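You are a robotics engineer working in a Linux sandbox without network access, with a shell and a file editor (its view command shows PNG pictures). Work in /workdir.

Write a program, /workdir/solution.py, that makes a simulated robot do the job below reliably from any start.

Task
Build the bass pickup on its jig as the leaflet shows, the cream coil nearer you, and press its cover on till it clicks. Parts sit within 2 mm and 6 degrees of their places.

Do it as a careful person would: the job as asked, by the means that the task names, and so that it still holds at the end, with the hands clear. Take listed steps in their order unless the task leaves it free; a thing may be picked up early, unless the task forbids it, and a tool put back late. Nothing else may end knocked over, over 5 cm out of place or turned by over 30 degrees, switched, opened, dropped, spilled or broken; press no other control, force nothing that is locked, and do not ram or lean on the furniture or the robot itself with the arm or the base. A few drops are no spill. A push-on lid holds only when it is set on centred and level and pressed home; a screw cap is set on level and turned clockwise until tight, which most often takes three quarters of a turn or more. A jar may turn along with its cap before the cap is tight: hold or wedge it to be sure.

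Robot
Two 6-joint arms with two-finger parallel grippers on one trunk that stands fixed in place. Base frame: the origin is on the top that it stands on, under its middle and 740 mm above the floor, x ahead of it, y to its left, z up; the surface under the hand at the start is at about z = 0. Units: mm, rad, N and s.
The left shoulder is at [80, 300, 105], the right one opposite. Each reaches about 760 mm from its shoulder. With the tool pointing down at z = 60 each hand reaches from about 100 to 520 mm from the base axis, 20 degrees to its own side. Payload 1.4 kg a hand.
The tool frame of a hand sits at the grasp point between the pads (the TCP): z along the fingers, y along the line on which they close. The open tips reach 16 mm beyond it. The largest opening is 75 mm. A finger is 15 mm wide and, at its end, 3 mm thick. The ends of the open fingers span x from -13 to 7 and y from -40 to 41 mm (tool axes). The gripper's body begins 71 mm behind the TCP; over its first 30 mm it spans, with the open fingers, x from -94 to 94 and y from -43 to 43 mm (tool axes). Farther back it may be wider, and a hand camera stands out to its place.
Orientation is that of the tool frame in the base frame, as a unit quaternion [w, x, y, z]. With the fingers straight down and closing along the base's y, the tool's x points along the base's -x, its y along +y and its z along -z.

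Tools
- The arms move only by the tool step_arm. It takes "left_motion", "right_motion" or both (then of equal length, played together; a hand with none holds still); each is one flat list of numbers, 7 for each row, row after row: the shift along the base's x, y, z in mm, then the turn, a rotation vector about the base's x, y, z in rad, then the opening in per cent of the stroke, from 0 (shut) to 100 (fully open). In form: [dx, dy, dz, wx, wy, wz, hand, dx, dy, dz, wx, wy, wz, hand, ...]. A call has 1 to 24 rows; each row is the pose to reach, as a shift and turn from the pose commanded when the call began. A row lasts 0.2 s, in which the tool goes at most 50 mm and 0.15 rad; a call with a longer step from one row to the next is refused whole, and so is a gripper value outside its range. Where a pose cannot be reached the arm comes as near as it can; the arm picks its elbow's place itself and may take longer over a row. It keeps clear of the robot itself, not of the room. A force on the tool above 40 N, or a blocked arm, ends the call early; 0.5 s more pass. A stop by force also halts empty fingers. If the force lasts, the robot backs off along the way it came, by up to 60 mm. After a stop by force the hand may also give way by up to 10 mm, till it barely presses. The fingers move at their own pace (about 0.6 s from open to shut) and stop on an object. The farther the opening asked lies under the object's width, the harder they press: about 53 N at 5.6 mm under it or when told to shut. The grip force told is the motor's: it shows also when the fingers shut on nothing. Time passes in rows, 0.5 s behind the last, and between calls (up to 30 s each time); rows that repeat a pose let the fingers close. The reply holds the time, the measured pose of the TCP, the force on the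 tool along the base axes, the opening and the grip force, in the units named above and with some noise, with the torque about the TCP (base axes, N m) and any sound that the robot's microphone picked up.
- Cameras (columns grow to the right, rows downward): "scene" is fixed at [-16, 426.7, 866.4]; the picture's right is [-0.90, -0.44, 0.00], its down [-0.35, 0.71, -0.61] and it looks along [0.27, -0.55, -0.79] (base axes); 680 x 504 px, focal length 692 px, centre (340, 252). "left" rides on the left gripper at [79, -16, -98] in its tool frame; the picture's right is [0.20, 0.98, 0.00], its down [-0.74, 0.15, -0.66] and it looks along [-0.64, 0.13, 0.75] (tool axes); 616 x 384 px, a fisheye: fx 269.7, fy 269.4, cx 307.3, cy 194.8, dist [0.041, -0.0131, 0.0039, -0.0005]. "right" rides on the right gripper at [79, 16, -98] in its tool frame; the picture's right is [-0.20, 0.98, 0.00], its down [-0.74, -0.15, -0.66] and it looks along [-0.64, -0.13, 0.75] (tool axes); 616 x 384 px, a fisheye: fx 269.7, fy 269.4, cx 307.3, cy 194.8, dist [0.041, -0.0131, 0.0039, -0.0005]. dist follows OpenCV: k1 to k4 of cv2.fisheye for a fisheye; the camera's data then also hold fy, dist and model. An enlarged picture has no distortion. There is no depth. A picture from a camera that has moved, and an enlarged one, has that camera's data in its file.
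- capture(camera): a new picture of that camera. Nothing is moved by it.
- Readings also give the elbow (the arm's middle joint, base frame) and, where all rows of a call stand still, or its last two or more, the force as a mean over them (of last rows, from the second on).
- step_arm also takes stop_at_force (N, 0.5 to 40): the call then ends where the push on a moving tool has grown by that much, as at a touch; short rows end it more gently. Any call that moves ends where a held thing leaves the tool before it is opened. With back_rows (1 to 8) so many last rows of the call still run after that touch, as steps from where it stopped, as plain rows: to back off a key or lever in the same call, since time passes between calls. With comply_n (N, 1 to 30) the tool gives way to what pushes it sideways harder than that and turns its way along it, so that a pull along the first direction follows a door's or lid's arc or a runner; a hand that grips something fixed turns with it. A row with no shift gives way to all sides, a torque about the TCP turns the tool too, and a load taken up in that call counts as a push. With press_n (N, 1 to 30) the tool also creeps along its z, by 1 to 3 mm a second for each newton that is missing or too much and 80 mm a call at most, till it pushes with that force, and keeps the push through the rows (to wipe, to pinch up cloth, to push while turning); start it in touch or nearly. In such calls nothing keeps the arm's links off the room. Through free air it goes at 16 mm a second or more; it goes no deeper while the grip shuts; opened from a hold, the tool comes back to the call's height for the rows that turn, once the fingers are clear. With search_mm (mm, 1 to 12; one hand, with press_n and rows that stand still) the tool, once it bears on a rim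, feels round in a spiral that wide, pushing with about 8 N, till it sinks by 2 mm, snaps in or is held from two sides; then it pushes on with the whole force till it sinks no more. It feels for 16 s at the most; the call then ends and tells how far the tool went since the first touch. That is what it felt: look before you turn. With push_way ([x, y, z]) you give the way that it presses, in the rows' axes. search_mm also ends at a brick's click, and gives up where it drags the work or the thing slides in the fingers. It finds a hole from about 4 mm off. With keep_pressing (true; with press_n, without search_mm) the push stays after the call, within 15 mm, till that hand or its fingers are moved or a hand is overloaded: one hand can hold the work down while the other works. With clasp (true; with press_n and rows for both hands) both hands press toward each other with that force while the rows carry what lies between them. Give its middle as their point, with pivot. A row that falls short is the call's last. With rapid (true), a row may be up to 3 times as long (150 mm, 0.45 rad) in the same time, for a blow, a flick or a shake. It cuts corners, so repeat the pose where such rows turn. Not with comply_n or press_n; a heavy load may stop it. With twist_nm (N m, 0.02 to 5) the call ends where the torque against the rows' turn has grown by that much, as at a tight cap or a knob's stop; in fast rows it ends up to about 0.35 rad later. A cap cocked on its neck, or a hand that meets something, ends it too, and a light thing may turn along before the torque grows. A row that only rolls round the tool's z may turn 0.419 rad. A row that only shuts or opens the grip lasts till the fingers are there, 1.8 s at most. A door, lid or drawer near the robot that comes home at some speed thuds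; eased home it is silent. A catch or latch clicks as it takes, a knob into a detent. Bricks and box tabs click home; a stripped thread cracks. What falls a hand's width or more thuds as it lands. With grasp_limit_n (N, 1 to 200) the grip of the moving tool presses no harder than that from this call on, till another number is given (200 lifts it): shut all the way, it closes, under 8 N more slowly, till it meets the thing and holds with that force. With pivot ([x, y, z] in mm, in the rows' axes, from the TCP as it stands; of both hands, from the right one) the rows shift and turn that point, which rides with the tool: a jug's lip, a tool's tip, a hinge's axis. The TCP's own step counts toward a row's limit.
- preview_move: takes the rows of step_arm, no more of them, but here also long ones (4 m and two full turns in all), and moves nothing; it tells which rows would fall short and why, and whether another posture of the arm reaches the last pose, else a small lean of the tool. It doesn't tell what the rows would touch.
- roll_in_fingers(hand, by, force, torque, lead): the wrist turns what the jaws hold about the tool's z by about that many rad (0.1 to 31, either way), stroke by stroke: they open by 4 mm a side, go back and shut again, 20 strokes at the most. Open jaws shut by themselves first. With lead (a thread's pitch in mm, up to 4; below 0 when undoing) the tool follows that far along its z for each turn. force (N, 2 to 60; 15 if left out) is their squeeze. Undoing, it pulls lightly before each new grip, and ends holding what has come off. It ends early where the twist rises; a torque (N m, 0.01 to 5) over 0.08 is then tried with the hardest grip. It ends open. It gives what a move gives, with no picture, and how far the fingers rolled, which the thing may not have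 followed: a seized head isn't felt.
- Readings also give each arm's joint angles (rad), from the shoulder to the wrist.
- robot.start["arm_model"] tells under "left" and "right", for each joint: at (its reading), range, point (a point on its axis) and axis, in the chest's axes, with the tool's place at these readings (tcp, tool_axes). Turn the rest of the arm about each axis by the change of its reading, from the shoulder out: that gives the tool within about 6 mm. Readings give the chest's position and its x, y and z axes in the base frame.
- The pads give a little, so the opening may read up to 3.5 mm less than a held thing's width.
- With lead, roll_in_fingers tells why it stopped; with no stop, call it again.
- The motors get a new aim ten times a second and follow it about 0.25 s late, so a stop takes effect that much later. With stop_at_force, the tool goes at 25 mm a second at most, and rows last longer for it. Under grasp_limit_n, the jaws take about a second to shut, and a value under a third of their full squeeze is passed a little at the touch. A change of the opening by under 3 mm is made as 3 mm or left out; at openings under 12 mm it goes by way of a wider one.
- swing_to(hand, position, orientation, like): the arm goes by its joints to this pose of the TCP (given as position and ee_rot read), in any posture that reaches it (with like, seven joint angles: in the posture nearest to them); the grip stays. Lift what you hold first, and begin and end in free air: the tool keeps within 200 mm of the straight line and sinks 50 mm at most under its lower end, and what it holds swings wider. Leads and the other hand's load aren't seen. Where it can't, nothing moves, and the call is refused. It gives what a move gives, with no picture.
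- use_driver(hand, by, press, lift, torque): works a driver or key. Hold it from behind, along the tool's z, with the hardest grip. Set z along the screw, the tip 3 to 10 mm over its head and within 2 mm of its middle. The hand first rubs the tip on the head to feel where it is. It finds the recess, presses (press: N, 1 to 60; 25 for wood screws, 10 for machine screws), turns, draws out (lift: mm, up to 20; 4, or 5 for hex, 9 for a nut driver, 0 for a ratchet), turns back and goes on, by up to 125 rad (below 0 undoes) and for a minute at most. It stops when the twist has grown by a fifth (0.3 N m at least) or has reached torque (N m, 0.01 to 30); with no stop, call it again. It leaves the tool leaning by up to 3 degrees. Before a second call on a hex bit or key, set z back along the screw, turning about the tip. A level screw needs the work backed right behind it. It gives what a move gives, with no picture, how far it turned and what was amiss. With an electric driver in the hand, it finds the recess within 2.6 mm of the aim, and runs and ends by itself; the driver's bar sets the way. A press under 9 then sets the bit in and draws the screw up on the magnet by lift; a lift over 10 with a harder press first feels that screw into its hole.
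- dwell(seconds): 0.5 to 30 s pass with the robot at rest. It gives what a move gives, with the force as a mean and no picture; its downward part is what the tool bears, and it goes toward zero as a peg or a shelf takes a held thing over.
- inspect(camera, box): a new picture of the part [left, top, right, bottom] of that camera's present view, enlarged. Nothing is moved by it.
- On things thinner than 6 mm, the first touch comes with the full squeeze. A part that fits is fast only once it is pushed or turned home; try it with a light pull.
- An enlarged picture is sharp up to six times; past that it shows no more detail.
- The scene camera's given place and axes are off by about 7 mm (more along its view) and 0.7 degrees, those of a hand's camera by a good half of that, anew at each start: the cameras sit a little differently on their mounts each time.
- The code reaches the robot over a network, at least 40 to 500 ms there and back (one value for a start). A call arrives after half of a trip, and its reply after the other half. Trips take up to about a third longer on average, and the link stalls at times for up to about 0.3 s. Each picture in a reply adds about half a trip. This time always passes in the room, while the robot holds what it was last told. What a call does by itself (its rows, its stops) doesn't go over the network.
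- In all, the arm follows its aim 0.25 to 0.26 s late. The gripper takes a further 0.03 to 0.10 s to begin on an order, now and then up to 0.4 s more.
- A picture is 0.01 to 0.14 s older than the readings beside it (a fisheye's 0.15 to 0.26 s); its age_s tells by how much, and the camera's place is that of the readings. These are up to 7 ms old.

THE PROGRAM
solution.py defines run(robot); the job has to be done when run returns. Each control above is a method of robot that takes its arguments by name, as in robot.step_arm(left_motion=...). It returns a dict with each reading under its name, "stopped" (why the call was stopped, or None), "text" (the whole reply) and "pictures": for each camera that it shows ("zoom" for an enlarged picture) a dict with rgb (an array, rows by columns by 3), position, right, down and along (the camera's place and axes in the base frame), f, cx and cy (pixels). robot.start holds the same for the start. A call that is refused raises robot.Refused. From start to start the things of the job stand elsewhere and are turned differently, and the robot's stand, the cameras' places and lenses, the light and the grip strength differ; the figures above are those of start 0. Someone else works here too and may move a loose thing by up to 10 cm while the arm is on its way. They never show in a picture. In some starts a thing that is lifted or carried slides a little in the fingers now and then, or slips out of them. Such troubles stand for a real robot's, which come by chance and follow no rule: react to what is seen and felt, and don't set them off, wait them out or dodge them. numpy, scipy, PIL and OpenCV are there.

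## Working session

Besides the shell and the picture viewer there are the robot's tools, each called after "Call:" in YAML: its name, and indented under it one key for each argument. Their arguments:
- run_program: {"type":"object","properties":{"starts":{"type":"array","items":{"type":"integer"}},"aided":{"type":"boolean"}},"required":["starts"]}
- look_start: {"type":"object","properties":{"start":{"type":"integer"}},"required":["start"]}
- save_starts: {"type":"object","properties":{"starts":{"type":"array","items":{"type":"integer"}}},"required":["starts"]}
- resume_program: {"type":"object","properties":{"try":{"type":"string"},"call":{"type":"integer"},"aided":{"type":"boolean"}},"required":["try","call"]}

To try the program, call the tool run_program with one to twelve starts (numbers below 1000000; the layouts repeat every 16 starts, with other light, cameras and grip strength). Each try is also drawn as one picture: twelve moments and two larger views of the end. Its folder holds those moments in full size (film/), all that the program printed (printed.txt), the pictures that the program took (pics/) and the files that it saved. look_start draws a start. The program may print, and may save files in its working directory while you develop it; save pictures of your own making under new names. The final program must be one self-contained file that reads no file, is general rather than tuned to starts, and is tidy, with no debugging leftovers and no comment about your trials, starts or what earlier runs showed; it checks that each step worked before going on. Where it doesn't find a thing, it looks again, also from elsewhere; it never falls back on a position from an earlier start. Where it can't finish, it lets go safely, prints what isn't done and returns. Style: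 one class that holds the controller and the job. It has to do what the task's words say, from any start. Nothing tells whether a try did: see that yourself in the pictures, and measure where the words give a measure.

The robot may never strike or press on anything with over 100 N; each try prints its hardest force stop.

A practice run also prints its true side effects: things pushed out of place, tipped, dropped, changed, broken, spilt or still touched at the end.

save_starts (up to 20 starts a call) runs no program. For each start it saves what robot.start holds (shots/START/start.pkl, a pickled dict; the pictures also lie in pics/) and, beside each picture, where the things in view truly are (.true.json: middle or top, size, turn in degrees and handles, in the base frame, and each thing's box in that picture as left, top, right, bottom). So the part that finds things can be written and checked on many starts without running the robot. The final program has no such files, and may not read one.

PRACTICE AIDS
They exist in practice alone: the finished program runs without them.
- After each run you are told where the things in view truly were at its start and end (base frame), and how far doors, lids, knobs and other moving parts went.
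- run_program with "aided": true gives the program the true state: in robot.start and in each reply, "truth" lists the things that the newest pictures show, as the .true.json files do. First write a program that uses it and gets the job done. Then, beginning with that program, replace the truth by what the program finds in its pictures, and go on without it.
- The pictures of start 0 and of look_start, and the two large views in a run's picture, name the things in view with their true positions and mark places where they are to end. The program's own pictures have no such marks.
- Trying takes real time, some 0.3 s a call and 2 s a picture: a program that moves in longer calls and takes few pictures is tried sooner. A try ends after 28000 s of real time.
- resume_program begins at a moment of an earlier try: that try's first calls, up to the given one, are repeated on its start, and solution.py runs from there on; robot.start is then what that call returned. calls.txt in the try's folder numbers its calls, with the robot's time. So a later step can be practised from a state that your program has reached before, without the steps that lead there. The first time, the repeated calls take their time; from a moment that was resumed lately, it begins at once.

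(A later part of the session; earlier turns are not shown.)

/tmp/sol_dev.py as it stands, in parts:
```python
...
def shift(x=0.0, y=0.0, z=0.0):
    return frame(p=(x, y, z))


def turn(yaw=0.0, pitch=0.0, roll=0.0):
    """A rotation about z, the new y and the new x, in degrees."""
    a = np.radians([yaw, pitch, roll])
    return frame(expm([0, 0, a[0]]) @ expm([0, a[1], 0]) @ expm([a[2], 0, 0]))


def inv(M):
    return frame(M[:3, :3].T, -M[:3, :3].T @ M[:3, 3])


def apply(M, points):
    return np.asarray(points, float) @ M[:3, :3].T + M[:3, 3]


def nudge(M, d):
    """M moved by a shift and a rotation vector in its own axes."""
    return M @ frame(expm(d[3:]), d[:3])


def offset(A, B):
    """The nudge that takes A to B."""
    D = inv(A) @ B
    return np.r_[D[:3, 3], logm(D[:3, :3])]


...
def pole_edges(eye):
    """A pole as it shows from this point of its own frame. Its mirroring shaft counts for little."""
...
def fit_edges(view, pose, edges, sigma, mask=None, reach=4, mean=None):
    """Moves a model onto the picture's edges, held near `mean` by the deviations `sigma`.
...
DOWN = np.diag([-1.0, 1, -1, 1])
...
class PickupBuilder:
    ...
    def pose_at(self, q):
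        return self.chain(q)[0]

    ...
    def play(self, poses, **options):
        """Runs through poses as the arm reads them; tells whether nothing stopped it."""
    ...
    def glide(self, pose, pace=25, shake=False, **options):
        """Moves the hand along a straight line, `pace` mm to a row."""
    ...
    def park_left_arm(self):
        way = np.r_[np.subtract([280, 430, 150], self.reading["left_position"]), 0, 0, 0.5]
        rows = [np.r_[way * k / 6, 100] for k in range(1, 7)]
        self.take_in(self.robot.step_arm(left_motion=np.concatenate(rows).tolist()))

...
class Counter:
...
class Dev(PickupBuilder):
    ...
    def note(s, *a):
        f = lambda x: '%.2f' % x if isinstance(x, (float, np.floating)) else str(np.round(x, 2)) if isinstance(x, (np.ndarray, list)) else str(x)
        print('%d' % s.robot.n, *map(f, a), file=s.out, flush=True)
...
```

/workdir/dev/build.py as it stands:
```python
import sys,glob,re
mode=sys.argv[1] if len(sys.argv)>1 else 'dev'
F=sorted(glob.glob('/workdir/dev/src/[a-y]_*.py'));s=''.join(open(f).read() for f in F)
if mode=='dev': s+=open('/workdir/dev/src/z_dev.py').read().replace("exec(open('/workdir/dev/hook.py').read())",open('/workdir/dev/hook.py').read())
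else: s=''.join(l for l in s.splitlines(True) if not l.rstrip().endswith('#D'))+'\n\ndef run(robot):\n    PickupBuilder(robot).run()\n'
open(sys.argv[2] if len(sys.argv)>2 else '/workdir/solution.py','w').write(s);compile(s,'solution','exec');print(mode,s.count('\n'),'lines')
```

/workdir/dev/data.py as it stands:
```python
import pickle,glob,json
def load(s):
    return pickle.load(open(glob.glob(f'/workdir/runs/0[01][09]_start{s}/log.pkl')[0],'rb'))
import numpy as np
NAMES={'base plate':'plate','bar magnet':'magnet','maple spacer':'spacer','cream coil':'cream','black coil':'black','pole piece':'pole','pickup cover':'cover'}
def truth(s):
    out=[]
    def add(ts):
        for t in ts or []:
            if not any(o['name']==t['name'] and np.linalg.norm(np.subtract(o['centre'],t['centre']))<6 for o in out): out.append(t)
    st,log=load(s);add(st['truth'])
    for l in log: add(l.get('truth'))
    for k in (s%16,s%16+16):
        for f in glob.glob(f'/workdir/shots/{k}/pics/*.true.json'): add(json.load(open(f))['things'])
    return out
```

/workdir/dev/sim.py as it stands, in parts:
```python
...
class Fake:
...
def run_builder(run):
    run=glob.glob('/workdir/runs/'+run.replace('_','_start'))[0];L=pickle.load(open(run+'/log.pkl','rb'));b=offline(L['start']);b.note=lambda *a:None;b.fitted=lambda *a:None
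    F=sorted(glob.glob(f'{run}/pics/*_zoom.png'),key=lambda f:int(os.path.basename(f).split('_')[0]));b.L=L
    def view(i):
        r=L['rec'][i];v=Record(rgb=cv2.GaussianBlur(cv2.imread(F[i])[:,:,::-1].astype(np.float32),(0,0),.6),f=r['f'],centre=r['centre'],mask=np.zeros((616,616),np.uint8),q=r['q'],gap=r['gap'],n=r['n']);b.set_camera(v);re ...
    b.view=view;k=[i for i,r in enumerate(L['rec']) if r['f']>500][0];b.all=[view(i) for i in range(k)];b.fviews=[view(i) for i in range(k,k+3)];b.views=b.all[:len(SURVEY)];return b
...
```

View /workdir/v/s.png

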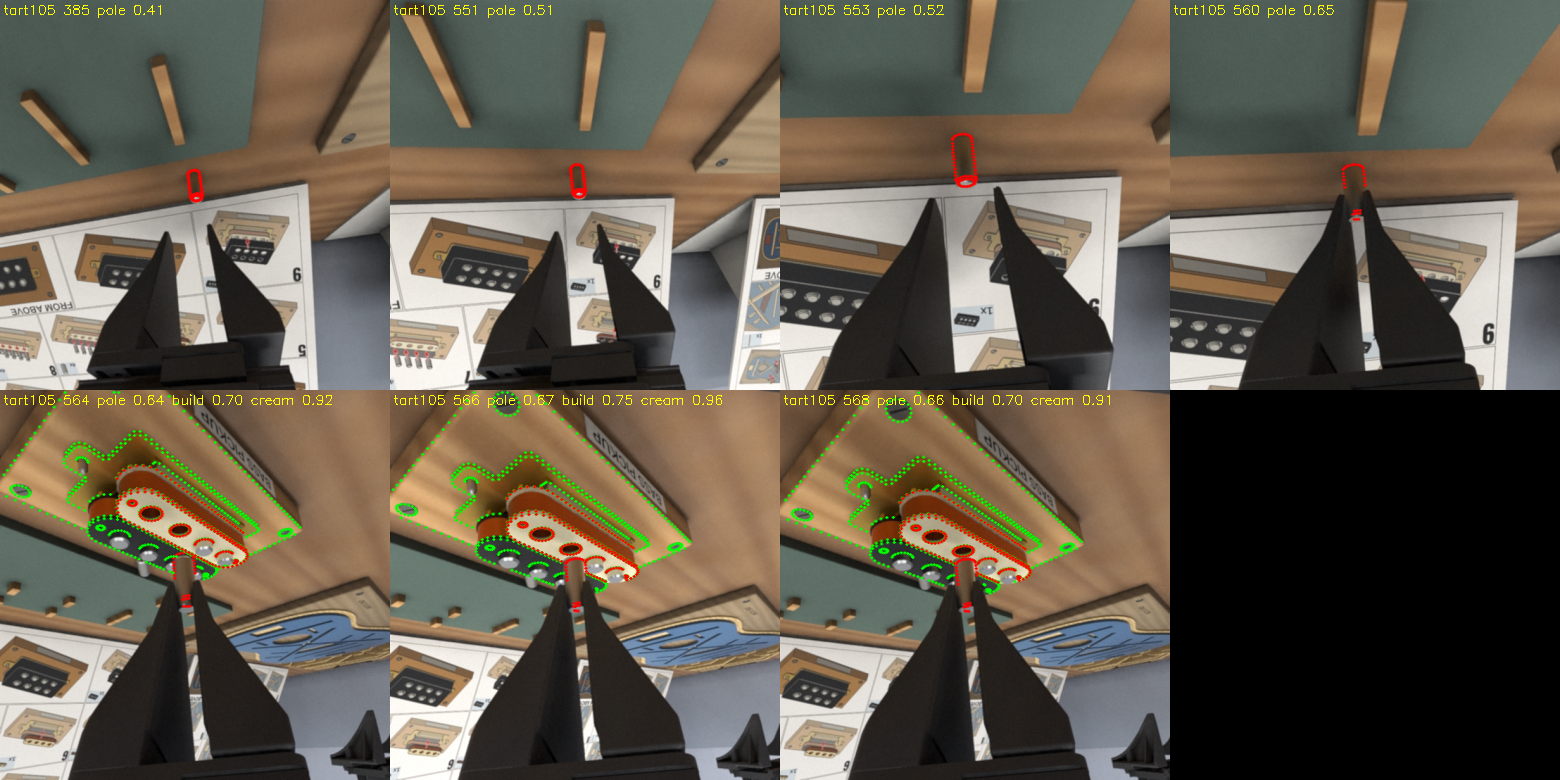

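```bash
cd /workdir && for r in runs/01[5-9]* runs/025*; do awk -v r=$(basename $r) '/ == /{k=$0} / plan /{t=$4} / felt | bench /{gsub(/[\[\]]/," ",k); n=split(k,a," "); j=4; if (a[4]=="coil") j=5; x=a[j]; y=a[j+1]; printf "%s %s r=%d z=%.1f tilt %s %s %s\n", r, a[3], sqrt((x-60)^2+(y+300)^2), a[j+2], t, $2, $3}' $r/notes.txt; done | sort -t= -k2 -n | awk '{print}' | tail -45; awk '/== plate/{p=1} /== magnet/{p=0} p' runs/025_start116/notes.txt | grep -v "fit \|preview" | cut -c1-150 | head -70
```

```text
018_start99 spacer r=387 z=3.8 tilt 7.38 felt -4.50
018_start99 spacer r=387 z=3.8 tilt 7.38 felt -5.17
018_start99 spacer r=387 z=5.1 tilt 3.18 SETBACK the
018_start99 spacer r=387 z=5.1 tilt 3.18 felt -5.80
018_start99 spacer r=387 z=5.7 tilt 6.36 SETBACK the
018_start99 spacer r=387 z=5.7 tilt 6.36 felt -6.20
018_start99 spacer r=388 z=5.2 tilt 3.91 SETBACK the
018_start99 spacer r=388 z=5.2 tilt 3.91 felt -6.35
025_start105 pole r=392 z=5.5 tilt 35.00 bench 0.54
025_start103 spacer r=399 z=15.6 tilt 0.87 felt -0.53
016_start90 spacer r=401 z=15.6 tilt 2.39 felt -0.82
019_start101 cream r=401 z=3.5 tilt 1.45 felt -1.04
019_start107 spacer r=401 z=15.3 tilt 1.13 felt -1.37
016_start81 spacer r=402 z=15.9 tilt 1.05 felt -0.66
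016_start90 spacer r=402 z=16.3 tilt 1.05 felt -1.15
018_start97 spacer r=402 z=15.2 tilt 0.96 felt 0.18
016_start86 spacer r=413 z=15.1 tilt 1.05 felt -0.93
025_start103 magnet r=417 z=14.8 tilt 0.50 felt -0.67
016_start81 magnet r=422 z=14.7 tilt 0.16 felt 0.01
018_start97 magnet r=422 z=14.2 tilt 0.55 felt 0.25
025_start105 pole r=422 z=4.8 tilt 35.00 bench -0.04
016_start90 magnet r=423 z=14.7 tilt 0.32 felt 0.40
025_start116 spacer r=423 z=14.4 tilt 0.77 felt -0.41
025_start103 spacer r=431 z=15.2 tilt 1.51 felt -0.24
025_start105 spacer r=431 z=15.3 tilt 1.16 felt -0.84
016_start86 magnet r=432 z=13.0 tilt 0.43 felt -0.88
016_start90 spacer r=432 z=17.1 tilt 1.75 felt -0.90
019_start101 spacer r=432 z=16.0 tilt 1.28 felt -0.46
016_start81 spacer r=433 z=15.3 tilt 1.41 felt -0.15
018_start97 spacer r=433 z=15.5 tilt 1.62 felt -0.07
025_start105 cream r=437 z=3.3 tilt 1.08 felt -2.06
025_start116 cream r=442 z=2.0 tilt 1.23 felt -2.18
019_start101 magnet r=443 z=14.4 tilt 0.69 felt -0.61
016_start86 spacer r=444 z=14.9 tilt 1.55 felt -1.60
018_start99 spacer r=444 z=14.4 tilt 1.33 felt -2.58
016_start83 spacer r=445 z=14.8 tilt 1.61 felt -0.42
025_start116 spacer r=450 z=23.9 tilt 1.59 felt -6.31
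016_start83 magnet r=455 z=13.5 tilt 9.06 felt 2.10
025_start116 magnet r=457 z=15.7 tilt 0.35 felt 0.20
018_start99 magnet r=458 z=14.9 tilt 9.76 felt 0.67
025_start105 spacer r=460 z=15.5 tilt 1.41 felt -0.86
025_start105 magnet r=462 z=14.6 tilt 0.34 felt 1.43
019_start101 spacer r=464 z=16.6 tilt 1.77 felt -1.18
018_start99 spacer r=475 z=14.6 tilt 1.63 felt -2.15
016_start83 spacer r=476 z=15.1 tilt 9.85 felt -1.01
42 == plate [438.36  81.15  12.63] 10.17 75.50
42 plan 15.41 29.28 103.53 70 0.62
44 track 0.84
46 track 0.94
48 down [-2.18 -1.3  -3.1 ] [ 2.6  2.2 -0.2]
49 down [0.13 1.16 0.58] [-1.5 -1.4 -0.6]
50 grip 0.00 38.80
51 SETBACK the fingers did not close on the plate
77 mat 6657.09 268 [411.9 -88.2]
77 found plate [438.53  81.46  12.16   0.52] [443.66  87.89   4.84   0.2 ]
77 found cover [ 204.59 -274.08   -0.51    0.71] [ 207.14 -292.1    -0.49    0.27]
77 found black coil [ 145.27 -153.94    1.17    0.69] [ 128.29 -145.21    0.68    0.15]
77 found cream coil [308.25  67.32   2.39   0.65] [300.47  83.82   1.39   0.15]
77 found magnet [373.47  33.03  14.68   0.67] [361.51  24.86  14.86   0.22]
77 found spacer [427.2  -86.44  15.44   0.78] [461.22 -86.86  15.44   0.76] [ 426.66 -102.46   16.44    0.44]
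77 poles 223,-169,12:0.72 242,-198,12:0.58 257,-244,12:0.56 236,113,12:0.55 274,-290,12:0.54 515,-89,12:0.52 412,-327,12:0.47 487,-211,12:0.43 468,91,
77 == plate [438.53  81.46  12.16] 9.90 171.60
77 plan 19.45 29.55 103.68 70 0.62
79 track 0.96
81 track 0.95
83 down [-1.04 -1.11 -1.85] [ 3.3  2.  -0.3]
84 down [0.68 0.63 0.5 ] [-2.6 -1.1 -0.8]
85 down [-0.62 -0.17 -0.52] [3.8 2.6 0.9]
86 down [2.89 2.52 2.87] [-4.2 -2.3 -0.9]
86 SETBACK the fingers did not get down beside the plate
86 == plate [438.59  83.29  14.49] 9.88 214.10
88 plan 21.73 29.66 103.39 70 0.62
91 track 0.99
93 track 0.96
95 down [0.47 0.79 0.63] [4.  3.1 0.8]
96 down [-0.92 -0.43 -0.27] [3.6 2.3 0.9]
97 grip 45.80 49.80
98 SETBACK the fingers did not close on the plate
124 mat 6686.57 268 [411.9 -88.2]
124 found plate [438.89  84.93  13.2    0.15] [447.56  91.52   2.11   0.12]
124 found cover [ 205.03 -273.7    -0.03    0.6 ] [ 207.28 -292.2     0.13    0.23]
124 found black coil [ 145.3  -154.09    1.26    0.68] [ 128.4  -145.43    1.41    0.15]
124 found cream coil [308.13  66.85   2.94   0.65] [299.9   84.24   2.24   0.15]
124 found magnet [373.27  32.23  14.87   0.66] [362.28  19.11  14.45   0.25]
124 found spacer [427.21 -86.87  15.33   0.78] [461.55 -87.67  15.01   0.77] [ 462.16 -100.92   14.32    0.45]
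124 poles 223,-169,12:0.68 236,113,12:0.57 274,-290,12:0.55 242,-198,12:0.54 257,-244,12:0.52 515,-90,12:0.51 412,-327,12:0.47 487,-212,12:0.42 468,91
147 mat 6622.33 270 [413.9 -86.2]
147 found plate [  77.41 -430.27   20.55    0.14] [443.3   83.92   9.36   0.13]
147 found cover [ 204.6  -273.85    0.3     0.61] [ 207.65 -292.4    -0.96    0.18]
147 found black coil [ 145.16 -154.54    0.78    0.66] [ 162.37 -162.91    0.91    0.13]
147 found cream coil [308.01  66.41   2.08   0.71] [316.36  49.31   2.58   0.21]
147 found magnet [372.61  33.22  15.94   0.62] [532.89   2.95  48.51   0.35]
147 found spacer [426.27 -87.74  13.87   0.73] [457.72 -84.38  22.29   0.52] [412.54 -95.    26.1    0.44]
147 poles 223,-169,12:0.80 241,-199,12:0.59 413,-327,12:0.59 515,-91,12:0.52 256,-244,12:0.51 273,-289,12:0.45 235,114,12:0.44 487,-212,12:0.42 109,-3
147 == plate [  77.41 -430.27   20.55] 5.89 348.20
151 plan 6.70 15.84 -91.76 70 0.62
153 track 0.39
153 SETBACK the plate is not where it was seen
176 mat 6684.90 268 [411.9 -86.2]
176 found plate [448.1   85.73   2.3    0.22] [436.99  85.45  13.8    0.16]
176 found cover [ 205.03 -273.41   -0.17    0.6 ] [ 207.26 -292.01   -0.02    0.22]
176 found black coil [ 145.31 -153.9     1.28    0.68] [ 128.35 -145.39    0.84    0.14]
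176 found cream coil [307.87  67.26   2.79   0.65] [300.6   84.85   1.14   0.16]
176 found magnet [373.68  32.38  14.04   0.61] [373.19  19.12  15.23   0.19]
176 found spacer [427.36 -86.85  15.29   0.8 ] [461.48 -87.49  15.     0.78] [ 461.69 -100.71   14.86    0.5 ]
176 poles 223,-169,12:0.67 236,114,12:0.58 242,-198,12:0.53 274,-290,12:0.53 256,-244,12:0.51 412,-327,12:0.50 516,-90,12:0.50 487,-212,12:0.40 225,16
199 mat 6640.10 270 [413.9 -86.2]
199 found plate [442.4   83.32   9.62   0.2 ] [441.06  96.51   5.19   0.14]
199 found cover [ 205.   -274.03   -0.04    0.61] [ 201.33 -256.55   -1.4     0.2 ]
199 found black coil [ 145.61 -153.69    0.53    0.54] [ 162.46 -162.96    0.54    0.12]
199 found cream coil [307.71  66.17   0.6    0.74] [315.89  48.04   6.02   0.14]
199 found magnet [372.96  34.32  14.76   0.61] [532.16   3.36  48.54   0.35]
199 found spacer [427.1  -87.65  13.97   0.79] [458.87 -88.96  13.28   0.59] [395.12 209.97  25.6    0.45]
199 poles 223,-169,12:0.81 413,-327,12:0.57 241,-199,12:0.55 515,-91,12:0.51 256,-244,12:0.46 235,114,12:0.46 274,-290,12:0.43 487,-212,12:0.40 109,-3
199 == plate [442.4   83.32   9.62] 7.22 493.20
```

```bash
cd /workdir && python3 dev/show.py 025_105 -s390 -b220,150,400,330 551:230,220,370,360 553:200,180,380,360 560:200,220,380,400 564:200,200,380,380 -raw && cp v/s.png v/a.png && python3 dev/show.py 025_105 -s390 551:230,220,370,360 553:200,180,380,360 560:200,220,380,400 564:200,200,380,380 && python3 -c "
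import cv2,numpy as np
cv2.imwrite('v/s.png',np.vstack([cv2.imread('v/a.png'),cv2.imread('v/s.png')]))"
```

```text
(no output)
```

View /workdir/v/s.png

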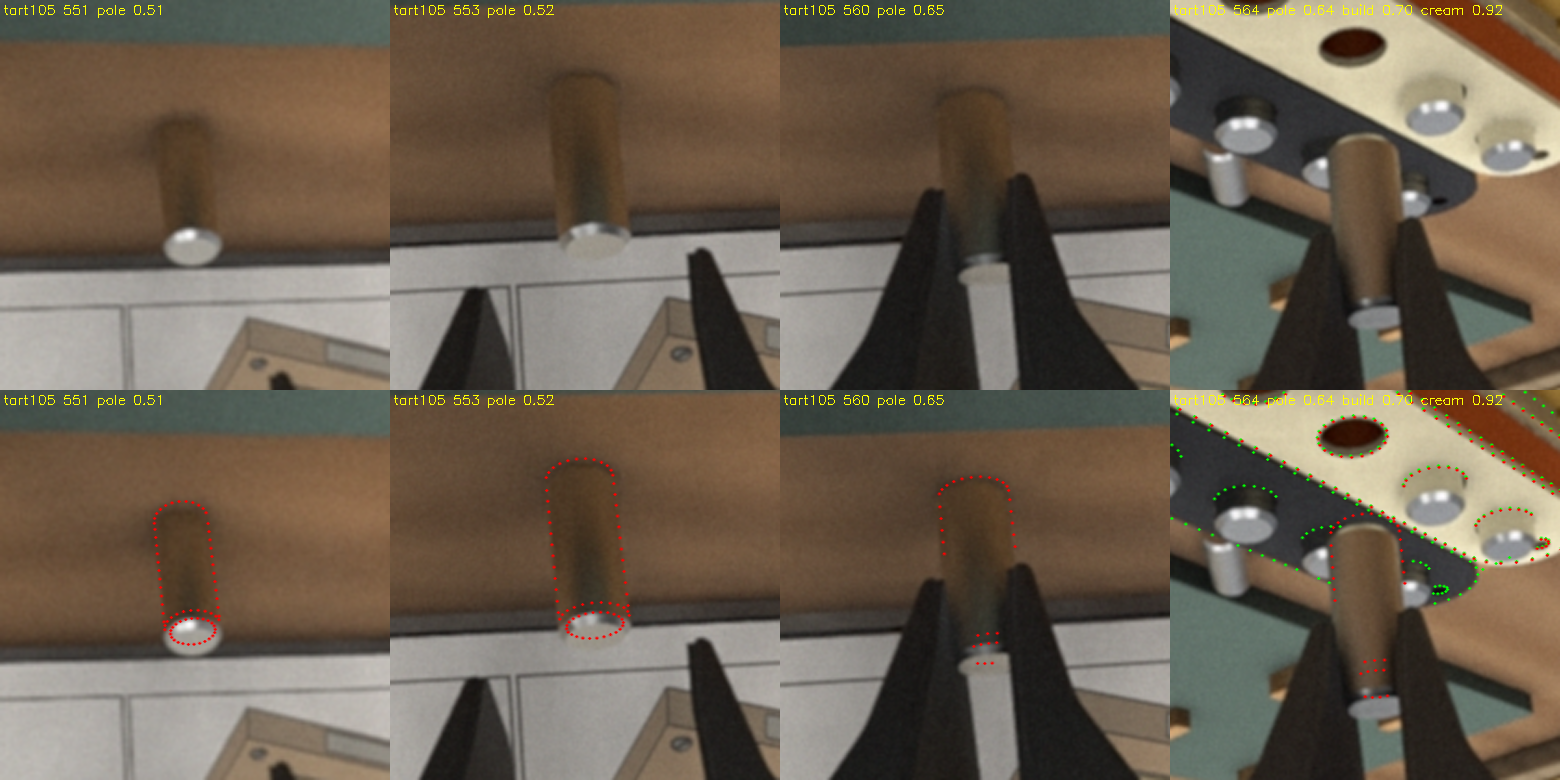

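```bash
cd /workdir && cat > /tmp/t.py <<'E'
exec(open('/workdir/dev/sim.py').read())
b=run_builder('025_105');L=b.L;b.errors,b.mount=L['errors'],L['mount']
for n in (551,553,560,564,566,568):
    i=[k for k,r in enumerate(L['rec']) if r['n']==n][0];r=L['rec'][i];v=b.view(i)
    f=[f for f in r['fits'] if f[0]=='pole'][0];P=f[2];hand=b.pose_at(r['q']+b.errors)
    if n==560: G=inv(hand)@P
    if n>560: P=hand@G
    res=[]
    for x,z,p in product(np.arange(-12,13,3),(-6,-3,0,3,6),(0,)):
        S=P@shift(x,0,z+16)@turn(0,p)@shift(z=-16)
        fit=fit_edges(v,S,pole_edges(apply(inv(S),v.camera[:3,3])),np.r_[2,.5 if n>555 else 3,2,np.radians([.5,4 if n>555 else .1,.1])],reach=3)
        res.append((fit.share,offset(P,fit.pose)*[1,1,1,57,57,57]))
    print(n,'eye',apply(inv(P),v.camera[:3,3]))
    for s,o in sorted(res,key=lambda a:-a[0])[:5]: print('  %.2f'%s,o)
E
python3 /tmp/t.py
```

```text
551 eye [-131.9    17.19  112.98]
  0.84 [-3.    1.26  5.02  0.08 -0.   -0.  ]
  0.84 [-5.61  1.65  6.7   0.06  0.   -0.  ]
  0.84 [ 5.18  0.16 -0.41 -0.04 -0.   -0.  ]
  0.81 [-0.37  0.9   3.23  0.08  0.   -0.  ]
  0.79 [ 3.18  0.43  0.9   0.03 -0.   -0.  ]
553 eye [-129.79   20.72   89.56]
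  0.90 [-1.69  1.22  2.64  0.08 -0.01 -0.  ]
  0.86 [ 1.73  0.72  0.83  0.13 -0.    0.  ]
  0.64 [ 8.64 -0.63 -2.79  0.03 -0.   -0.  ]
  0.59 [11.49 -0.3  -3.88  0.01 -0.    0.  ]
  0.56 [ 5.86  0.28 -6.49 -0.03 -0.    0.  ]
560 eye [-129.54   20.19   72.76]
  0.86 [-1.61 -0.22  3.01  0.03  0.08 -0.  ]
  0.76 [-8.87  0.24  5.57 -0.04  0.62  0.  ]
  0.72 [-2.93 -0.01  2.53 -0.   -1.37  0.  ]
  0.70 [-4.23  0.16  3.33 -0.04 -2.61 -0.  ]
  0.67 [-1.   -0.3   1.31  0.06  0.65 -0.  ]
564 eye [-129.54   20.19   72.76]
  0.93 [-3.45  0.16  3.64  0.01  0.24 -0.  ]
  0.89 [-1.33 -0.08  3.19  0.03 -1.08  0.  ]
  0.88 [-5.97  0.47  5.53 -0.02  1.78 -0.  ]
  0.69 [-11.42   0.33   6.44  -0.07   0.78  -0.  ]
  0.69 [-8.63  0.01  5.83  0.01 -1.07 -0.  ]
566 eye [-129.54   20.19   72.76]
  0.89 [-2.85 -0.08  3.8  -0.03 -1.38 -0.  ]
  0.88 [-1.44 -0.28  3.03  0.01 -0.4   0.  ]
  0.72 [ 5.48 -0.1   0.13  0.01  1.09  0.  ]
  0.64 [-9.08  0.1   5.87 -0.02 -0.44  0.  ]
  0.62 [-5.86  0.24  5.53 -0.05  1.63  0.  ]
568 eye [-129.54   20.19   72.76]
  0.98 [-2.3  -0.15  3.63 -0.03 -1.54 -0.  ]
  0.98 [-1.56 -0.26  3.21 -0.01 -0.98 -0.  ]
  0.67 [ 6.32 -0.05  6.25  0.01 -1.38 -0.  ]
  0.66 [-11.21   0.29   6.52  -0.06   0.27   0.  ]
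  0.63 [-8.21  0.05  5.65 -0.01 -0.79 -0.  ]
```

```bash
cd /workdir && cat > /tmp/t.py <<'E'
import glob,re,numpy as np
np.set_printoptions(precision=1,suppress=True,linewidth=200)
rows=[]
for r in sorted(glob.glob('runs/01[6-9]*')+glob.glob('runs/025*')):
    seq=[]
    for l in open(r+'/notes.txt'):
        w=re.sub(r'[\[\]]',' ',l).split()
        if len(w)<3: continue
        if w[1]=='==':
            j=4 if w[3]=='coil' else 3;kind=w[2];R=np.hypot(float(w[j])-60,float(w[j+1])+300);seq=[];rows.append([R,kind,r[-8:],seq])
        if w[1]=='down': seq.append(np.array(list(map(float,w[2:8]))))
for R,k,r,s in sorted(rows,key=lambda a:a[0]):
    if len(s)>1 and R>430 or len(s)>3: print(int(R),k,r,*[x[:3] for x in s],'F',s[-1][5])
import collections
print(collections.Counter(len(s) for R,k,r,s in rows))
E
python3 /tmp/t.py
```

```text
217 black start127 [0.  1.1 5.6] [0.  1.1 5.6] [-0.   1.2  5.5] [-0.   1.2  5.5] F 1.1
218 black start127 [-8.1  0.5 13. ] [-8.1  0.4 13. ] [-8.2  0.5 12.9] [-8.2  0.5 12.9] F 1.0
219 black start127 [-0.1  0.5  2.3] [-0.1  0.5  2.3] [-0.1  0.5  2.2] [-0.1  0.6  2.2] F 0.5
261 spacer _start86 [0.1 0.4 1.6] [-0.1 -0.  -1.1] [-0.1 -0.  -1.1] [ 0.4 -0.  -0.4] F 0.3
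281 pole start105 [ 0.1 -0.1  1.5] [0.5 0.4 1.1] [0.3 0.2 1.2] [-0.3  0.1  0.8] F 13.5
295 pole start101 [0.4 0.3 1.3] [ 0.   0.6 -1.1] [-0.6 -0.4 -1.3] [-0.  -0.4 -0.7] F -1.2
310 pole _start90 [-0.6 -1.4  0.9] [ 0.3  0.8 -0.9] [-0.6  0.1 -0.8] [ 0.6 -0.  -0.3] F 0.0
353 cream start127 [ 0.3 -0.1  2.1] [-0.5 -0.6 -0.9] [ 0.7  0.5 -1. ] [ 0.2  1.2 -0.3] F -0.6
363 pole start101 [1.8 0.8 0.7] [-0.4  0.8 -1.5] [ 0.1  0.3 -1. ] [-0.1  0.3 -0.1] F 0.2
376 magnet start107 [ 0.1 -0.4  1.9] [-0.  -0.3 -2.7] [-0.2  0.1 -1.1] [1.5 0.7 0.7] F -1.6
392 pole start105 [-1.5 -0.5 -0.3] [2.3 0.3 0.1] [ 1.6 -1.3  0. ] [-1.4 -0.1 -0.4] F 0.3
399 spacer start103 [ 0.4 -0.4  2.6] [ 0.  -0.9 -1. ] [ 1.3  2.  -0.2] [ 0.2 -1.6 -2. ] F -1.2
401 pole _start86 [-0.3 -0.   1. ] [-0.3 -0.   0.9] [-0.4 -0.4 -1.8] [ 1.   0.4 -0.6] F 0.3
403 pole start107 [-0.3  0.6 -1.1] [ 0.1  0.1 -0.9] [-0.3  0.3 -0.7] [ 0.4 -0.8  0.1] F 0.9
417 magnet start103 [ 0.3 -0.3  2.2] [ 1.3  2.  -0.1] [-1.7 -1.2 -2. ] [0.  0.1 0. ] F -0.7
420 pole start127 [-4.6  3.6 21.5] [-6.7  4.3 18.3] [-7.   5.1 18.1] [-6.9  6.  16.8] F 1.4
421 pole start127 [-9.3 -1.7 18. ] [-8.8 -2.  16.5] [-9.3 -1.8 16.1] [-10.6  -1.6  14.3] F 2.0
421 pole start127 [-5.4 -0.9  9.9] [-5.9 -1.4  8.3] [-7.  -1.6  8.2] [-8.7 -2.3  6.5] F 0.9
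421 pole start127 [-11.8   1.4  16.6] [-12.    0.7  15.8] [-13.1   1.1  13.9] [-13.8   2.1  13.5] F -1.1
421 pole start127 [-9.2  2.8 18.9] [-10.2   3.8  16.8] [-12.1   3.8  15.1] [-12.    4.9  14.7] F -1.1
421 pole start127 [-1.1  2.6 13.7] [-1.5  4.1 11.7] [-2.   4.7 11.7] [-2.5  6.   9.4] F -0.7
421 pole start127 [-5.3  3.6 14.1] [-5.7  3.1 13.3] [-7.1  3.8 12.8] [-7.8  5.1 10.3] F 0.0
432 spacer _start90 [0.9 0.8 2.7] [-0.8 -0.6 -1.8] [0.9 0.8 0.2] F -0.9
432 magnet _start86 [0.2 0.2 2.3] [ 0.7  0.8 -0.2] F 1.4
436 pole start116 [0.9 0.5 2.4] [ 0.7  0.8 -0.2] F 0.4
437 cream start105 [1.4 0.2 1.9] [-0.6 -0.1 -3.9] [0.6 0.7 0.5] F -0.7
442 cream start116 [-0.9 -2.  -0.1] [-0.1 -0.5 -1.6] [2.4 1.9 1.8] [-1.6 -1.7 -3.1] F 0.1
443 pole start107 [ 0.1 -0.2  1.2] [-0.4  0.6  0. ] F 0.1
449 pole _start81 [0.2 0.9 1.6] [0.4 0.8 0.6] F 0.2
449 pole _start81 [-0.1  1.  -1.3] [ 0.3 -1.2 -1.4] [-1.2  0.8  0.7] F -0.8
449 pole _start81 [ 0.2 -0.6  1.4] [ 0.1  0.2 -0.8] [-0.3  0.4 -0.7] F -0.4
450 spacer start116 [0.1 0.5 0.7] [-0.2 -0.1 -0.9] [ 0.2  0.5 -0.5] F -0.6
450 pole _start81 [1.3 0.9 3.2] [ 0.2  1.2 -1.2] [-0.4 -1.9 -2.3] [0.3 1.3 1.8] F -0.4
450 pole start116 [-0.1  1.2 -3.1] [ 0.4 -0.2 -1.3] [0.1 0.6 1.7] [ 0.2 -0.5  1.9] F 1.4
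454 pole _start81 [-0.5 -0.8 -2.9] [-0.1  1.2 -0.7] [0.3 1.9 0.7] [ 0.1 -0.2  0.5] F -0.5
454 pole _start97 [-1.2  1.1  0.7] [-0.3  0.1 -1.1] [-0.6 -0.3 -1.4] [ 0.7  0.3 -0.4] F -0.8
457 magnet start116 [2.2 0.8 2.4] [-1.  -0.5 -2.4] [1.6 1.1 3. ] [-1.4 -0.7 -1.1] F -0.3
458 magnet _start99 [-0.4 -0.6  1.8] [-0.1 -0.1  1.1] [0.4 1.  0.8] [ 1.3  1.1 -0.1] F -0.8
460 spacer start105 [-0.9 -1.3 -1.9] [0.7 0.1 1. ] [-0.2  0.1 -0.5] F 0.1
464 plate start107 [-1.8  0.8  2.1] [-1.6  0.7  1.4] [-1.1  0.9  1.1] [-0.7  0.4  1. ] F 6.9
467 plate start103 [2.7 2.  2.9] [-0.9 -1.6 -1.7] [1.2 0.8 1.2] [-0.7 -0.8 -0.9] F 0.6
475 spacer _start99 [ 0.4  2.3 -2.7] [-0.7 -2.4  2.8] [ 1.1  1.3 -3.2] [-0.7 -0.3  0.3] F -1.7
476 spacer _start83 [1.  0.3 1. ] [-1.3 -0.8 -2.8] [-0.2 -0.1 -0.3] F -0.2
481 pole _start97 [ 0.2  0.9 -3.2] [-0.4 -1.6  0.8] [ 0.   1.1 -1. ] [ 0.5 -0.7  0.3] F 0.1
501 pole start116 [ 0.2 -0.  -3. ] [-0.2  0.8 -1. ] [ 0.8 -1.3 -0.1] [-0.9  1.8  3.2] F -0.7
503 pole start116 [ 0.   1.7 -2. ] [-0.   0.1 -1.1] [-0.2 -1.8  1.7] [ 0.6  2.3 -2.8] F 0.2
505 pole _start97 [0.3 0.9 1.2] [-1.3  0.8  1.4] [ 0.8 -0.2 -0.7] [-0.7  0.5  0.5] F 0.0
537 plate start116 [-2.2 -1.3 -3.1] [0.1 1.2 0.6] F -0.6
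537 plate start116 [-1.  -1.1 -1.9] [0.7 0.6 0.5] [-0.6 -0.2 -0.5] [2.9 2.5 2.9] F -0.9
538 plate start116 [0.5 0.8 0.6] [-0.9 -0.4 -0.3] F 0.9
580 pole start105 [ 4.4 -1.4  2.3] [-3.5  0.6 -2.6] [1.2 0.9 0.4] [ 0.5 -0.1  0.4] F 1.0
Counter({1: 109, 0: 51, 4: 38, 2: 36, 3: 20})
```

```bash
cd /workdir; head -c 1500 runs/025_start116/calls.txt; echo; grep -n -A6 "^8[2-6]" runs/025_start116/calls.txt | cut -c1-300 | head -20
```

```text
1 1.9 s step_arm
2 3.7 s step_arm
3 7.5 s step_arm
4 7.9 s inspect
5 11.8 s step_arm
6 12.3 s inspect
7 14.6 s step_arm
8 15.1 s inspect
9 17.4 s step_arm
10 17.9 s inspect
11 19.9 s step_arm
12 20.3 s inspect
13 22.6 s step_arm
14 23.0 s inspect
15 28.4 s step_arm
16 28.8 s inspect
17 33.2 s step_arm
18 33.6 s inspect
19 36.8 s step_arm
20 37.2 s inspect
21 41.0 s step_arm
22 41.4 s inspect
23 44.7 s step_arm
24 45.1 s inspect
25 51.0 s step_arm
26 51.5 s inspect
27 54.0 s step_arm
28 54.4 s inspect
29 57.2 s step_arm
30 57.6 s inspect
31 60.3 s step_arm
32 60.8 s inspect
33 63.3 s step_arm
34 63.8 s inspect
35 68.1 s step_arm
36 68.5 s inspect
37 70.5 s step_arm
38 70.9 s inspect
39 73.0 s step_arm
40 73.5 s inspect
41 75.5 s step_arm
42 75.9 s inspect
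43 109.8 s step_arm
44 110.2 s inspect
45 112.5 s step_arm
46 112.9 s inspect
47 114.4 s step_arm
48 116.2 s step_arm
49 117.7 s step_arm
50 119.5 s step_arm
51 121.4 s step_arm
52 122.7 s step_arm
53 124.5 s step_arm
54 126.2 s step_arm
55 132.1 s step_arm
56 133.8 s step_arm
57 134.2 s inspect
58 138.2 s step_arm
59 138.7 s inspect
60 141.1 s step_arm
61 141.5 s inspect
62 143.9 s step_arm
63 144.3 s inspect
64 146.3 s step_arm
65 146.7 s inspect
66 149.1 s step_arm
67 149.6 s inspect
68 155.0 s step_arm
69 155.4 s inspect
70 159.8 s step_arm
71 160.2 s inspect
72 163.5 s step_arm
73 163.9 s inspect
74 167.7 s step_arm
75 168.1 s inspect
76 171.6 s step_arm
77 172.0 s inspect
78 204.1 s step_arm
79 204.5 s inspect
80 206.5 
82:82 208.6 s step_arm
83:83 210.1 s step_arm
84:84 211.4 s step_arm
85:85 212.7 s step_arm
86:86 214.1 s step_arm
87-87 215.5 s step_arm
88-88 217.2 s step_arm
89-89 220.5 s step_arm
90-90 221.9 s step_arm
91-91 222.3 s inspect
92-92 224.1 s step_arm
```

```bash
cd /workdir && cat > dev/hook.py <<'E'
class Hook(Dev):
    def run(s):
        s.park_left_arm()
        rng=np.random.default_rng(1)
        def miss(h): return (h[:3,3]-s.hand[:3,3])
        for R,bear,tilt,yaw in((540,44,30,55),(470,30,10,0),(400,20,0,-40)):
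          for mode in('saf','plain','still','shake','half'):
            for rep in range(2):
                hand=s.shoulder@turn(bear+rng.uniform(-3,3))@shift(R+rng.uniform(-8,8),0,70)@turn(0,-tilt)@turn(yaw)@DOWN
                s.glide(shift(-10,-10,30)@hand,30)
                s.glide(shift(z=10)@hand,15,shake=mode=='shake');o=[miss(shift(z=10)@hand)]
                kw=dict(stop_at_force=9) if mode in('saf','half') else {}
                s.glide(shift(z=6)@hand,6,**kw);o.append(miss(shift(z=6)@hand))
                for k in range(4):
                    if mode=='still' and k: s.play([s.pose_at(s.q)]*2)
                    elif mode=='half' and k: s.glide(nudge(s.hand,offset(s.hand,hand)*.5),4,**kw)
                    else: s.glide(hand,4,shake=mode=='shake',**kw)
                    o.append(miss(hand))
                s.note(R,mode,*[np.round(x,1) for x in o])
E
python3 dev/build.py dev
```

```text
dev 1641 lines
```

Call:
run_program:
  starts: [116]

```text
start 116: the program ran to its end; ended at 358 s after 211 calls; force stops 0; side effects: none; picture: runs/026_start116/film.png
truly, at the start (base frame, mm): base plate middle [439.0, 87.0, 19.0], turned -74.0 degrees; bar magnet middle [374.0, 36.0, 18.0], turned -90.0 degrees; maple spacer middle [463.0, -82.0, 18.0], turned -90.0 degrees; maple spacer middle [429.0, -82.0, 18.0], turned -90.0 degrees; cream coil middle [310.0, 70.0, 7.0], turned -64.0 degrees; black coil middle [148.0, -152.0, 7.0], turned 155.0 degrees; pole piece middle [419.0, -321.0, 12.0], turned 144.0 degrees; pole piece middle [492.0, -205.0, 12.0], turned 48.0 degrees; pole piece middle [227.0, -165.0, 12.0], turned 113.0 degrees; pole piece middle [519.0, -84.0, 12.0], turned -98.0 degrees; pole piece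 middle [238.0, 115.0, 12.0], turned -165.0 degrees; pole piece middle [246.0, -194.0, 12.0], turned 92.0 degrees; pole piece middle [262.0, -239.0, 12.0], turned -148.0 degrees; pole piece middle [280.0, -285.0, 12.0], turned -92.0 degrees; pickup cover middle [208.0, -270.0, 11.0], turned -83.0 degrees; guitar polish bottle middle [399.0, -418.0, 45.0], turned -90.0 degrees
truly, at the end (base frame, mm): base plate middle [439.0, 87.0, 19.0], turned -74.0 degrees; bar magnet middle [374.0, 36.0, 18.0], turned -90.0 degrees; maple spacer middle [463.0, -82.0, 18.0], turned -90.0 degrees; maple spacer middle [429.0, -82.0, 18.0], turned -90.0 degrees; cream coil middle [310.0, 70.0, 7.0], turned -64.0 degrees; black coil middle [148.0, -152.0, 7.0], turned 155.0 degrees; pole piece middle [419.0, -321.0, 12.0], turned 144.0 degrees; pole piece middle [492.0, -205.0, 12.0], turned 48.0 degrees; pole piece middle [227.0, -165.0, 12.0], turned 113.0 degrees; pole piece middle [519.0, -84.0, 12.0], turned -98.0 degrees; pole piece middle [238.0, 115.0, 12.0], turned -165.0 degrees; pole piece middle [246.0, -194.0, 12.0], turned 92.0 degrees; pole piece middle [262.0, -239.0, 12.0], turned -148.0 degrees; pole piece middle [280.0, -285.0, 12.0], turned -92.0 degrees; pickup cover middle [208.0, -270.0, 11.0], turned -83.0 degrees; pickup parts board middle [417.0, -82.0, 8.0], turned -90.0 degrees
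```

```bash
cd /workdir; cut -c1-200 runs/026_start116/notes.txt
```

```text
8 540 saf [0.9 1.2 0.4] [-0.8 -0.  -1. ] [ 0.1 -0.6  0.1] [ 0.9 -0.1  1.9] [-0.6 -0.6 -1.6] [ 0.8 -0.4  0.4]
15 540 saf [ 1.3  2.2 -2.2] [-0.6 -0.3 -0. ] [-0.4  0.2 -0.4] [-0.4  0.1  0.9] [-0.2 -0.3  0.7] [-0.2 -0.3  0.6]
22 540 plain [ 2.5  2.8 -2.2] [-0.4 -0.6  0.7] [-1.3 -0.3  2. ] [ 0.9 -0.6  0.2] [-1.4 -1.4 -2.7] [0.8 1.5 1.4]
29 540 plain [ 2.4  1.2 -2. ] [ 0.1 -1.2 -0.3] [-0.4  0.3  0.9] [-0.9  0.4  0.8] [-0.6 -0.1  0.2] [-1.  -1.6 -3.5]
36 540 still [2.2 2.9 0.5] [-0.2 -1.2  0.4] [0.  1.3 2.1] [0.  1.3 2.1] [0.  1.3 2. ] [0.  1.4 2. ]
43 540 still [ 0.7  0.1 -1.3] [-0.1 -0.2 -1.4] [0.3 0.4 0.7] [0.4 0.5 0.8] [0.4 0.5 0.9] [0.4 0.5 0.9]
50 540 shake [ 2.6  0.1 -1.2] [-0.1  0.5 -2.6] [-1.1 -1.7 -0.2] [-0.2 -0.7 -0.1] [1.1 2.2 3.5] [-1.8 -2.3 -3.4]
57 540 shake [ 1.4 -0.1 -1.3] [ 1.3  0.9 -0.1] [ 0.4 -0.2  2.8] [-1.3 -1.4 -2.3] [-0.4 -0.3 -1.9] [0.4 0.9 1.8]
64 540 half [ 2.5  2.4 -2.6] [-0.4 -0.3 -0.3] [-0.6  0.2  0.6] [-0.5  0.7  2.1] [-0.2  0.5  1.4] [-1.4 -0.6 -1. ]
71 540 half [ 1.9  1.8 -1.8] [0.1 0.4 0.1] [-1.3 -0.4  1.6] [-0.5 -0.3  0.8] [-0.5 -0.2  0.8] [-0.4 -0.  -0.1]
78 470 saf [ 0.9  0.8 -0.9] [0.9 0.6 1.4] [0.1 0.4 1.3] [ 0.  -0.4  0.5] [ 0.2 -1.4 -0.4] [0.8 0.1 0.3]
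85 470 saf [-7.7 -5.3 -1.4] [ 3.8  3.2 -0.1] [7.1 3.6 2.1] [-0.3  0.5 -0.2] [-0.3  0.5 -0.3] [-0.3 -0.1  1. ]
92 470 plain [ 1.5  1.  -3.8] [-0.8 -0.3  0.6] [ 0.3 -0.1  3.5] [-0.2 -0.3  0.5] [-0.8 -0.5 -0.9] [ 0.3 -0.3 -1. ]
99 470 plain [-0.2  0.1 -3.2] [ 0.5 -0.1  3.2] [ 0.7  0.2 -0.4] [ 0.1 -0.3  0.4] [-1.1  0.1 -1.4] [-0.1  0.5  0.7]
106 470 still [-2.6 -0.2  1.3] [3.6 0.4 1.4] [8.4 4.4 0.6] [8.4 4.4 0.6] [8.4 4.4 0.6] [8.4 4.4 0.5]
113 470 still [ 0.7 -0.1 -2.4] [ 0.4 -0.1  1.2] [-0.3 -0.2 -0.9] [-0.3 -0.2 -0.8] [-0.3 -0.2 -0.9] [-0.2 -0.2 -0.9]
120 470 shake [ 0.7 -0.8 -0. ] [1.4 0.3 2.4] [ 0.   0.1 -1. ] [-0.2  0.9  0.8] [-0.6 -1.4 -1.5] [ 0.1  0.4 -0.4]
127 470 shake [-2.9 -1.4  0.7] [8.2 4.8 3. ] [-0.4  0.2 -0.8] [ 0.9  0.3 -0. ] [-0.5 -0.2 -1. ] [-1.6 -0.6 -1.4]
134 470 half [ 2.1  0.2 -1.3] [0.4 1.  1.9] [ 0.1 -0.8 -0.7] [ 0.2 -0.7 -0.3] [-1.5 -0.7 -1.3] [-0.2 -0.1  0. ]
141 470 half [ 1.9  1.4 -1. ] [-0.7 -0.9 -0.2] [-0.   0.5  2.6] [-0.1  0.5  2.4] [-1.6 -0.9 -0.7] [0.2 0.7 0.5]
148 400 saf [ 0.9  0.9 -0.5] [ 0.5 -0.3  1.6] [-0.4 -1.1 -0.9] [0.2 0.  0.6] [0.1 0.1 0.5] [-0.3 -0.2 -0.5]
155 400 saf [ 1.4  1.3 -3.5] [-0.   0.2 -0.6] [-0.7 -0.1  0.2] [ 0.5 -0.2  2.4] [-1.5 -0.  -0.4] [-0.4  0.5 -0.9]
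162 400 plain [ 2.2  0.8 -3.1] [ 0.2 -1.  -0.4] [ 0.4 -0.2  0.8] [ 0.4 -0.2  0.8] [ 0.1 -0.   0.8] [ 0.1 -0.2  0.5]
169 400 plain [ 1.3  2.8 -2.4] [-0.1  0.3  1.8] [-0.7 -0.2 -0.5] [ 1.  -0.   0.6] [-1.7  0.1 -1.3] [ 0.6 -0.5  0.9]
176 400 still [ 1.9  0.6 -4.1] [-0.5 -0.7 -0.3] [ 1.6 -0.1  2.4] [ 1.6 -0.1  2.4] [ 1.7 -0.1  2.4] [ 1.7 -0.1  2.4]
183 400 still [ 1.5  0.2 -2.6] [-0.2 -0.7 -0.2] [ 0.4 -0.1  1.4] [ 0.5 -0.1  1.4] [ 0.5 -0.1  1.4] [ 0.5 -0.1  1.4]
190 400 shake [2.9 0.6 1. ] [0.8 0.7 0.4] [-1.  -0.9 -1. ] [-0.1  0.5 -0.1] [-0.1 -0.  -1.3] [-1.7 -0.3 -0.2]
197 400 shake [ 2.2 -0.2  0.2] [ 1.5 -0.2  0.9] [-1.7 -0.  -1.1] [1.2 0.6 1.8] [-1.2 -0.1 -0.8] [-0.4 -0.2  0.4]
204 400 half [ 1.3 -0.6 -0.5] [-0.5  0.4 -0.7] [ 0.5 -0.3  1.3] [-1.6 -0.7 -0.4] [0.2 0.1 1.9] [0.2 0.1 1.9]
211 400 half [ 0.8  2.  -0.1] [-0.1  0.4 -0.5] [ 0.3  0.1 -0.2] [-1.  -0.7  0.1] [ 0.1 -0.7  1.4] [-0.2 -0.2  1.1]
211 END t 357.40
```

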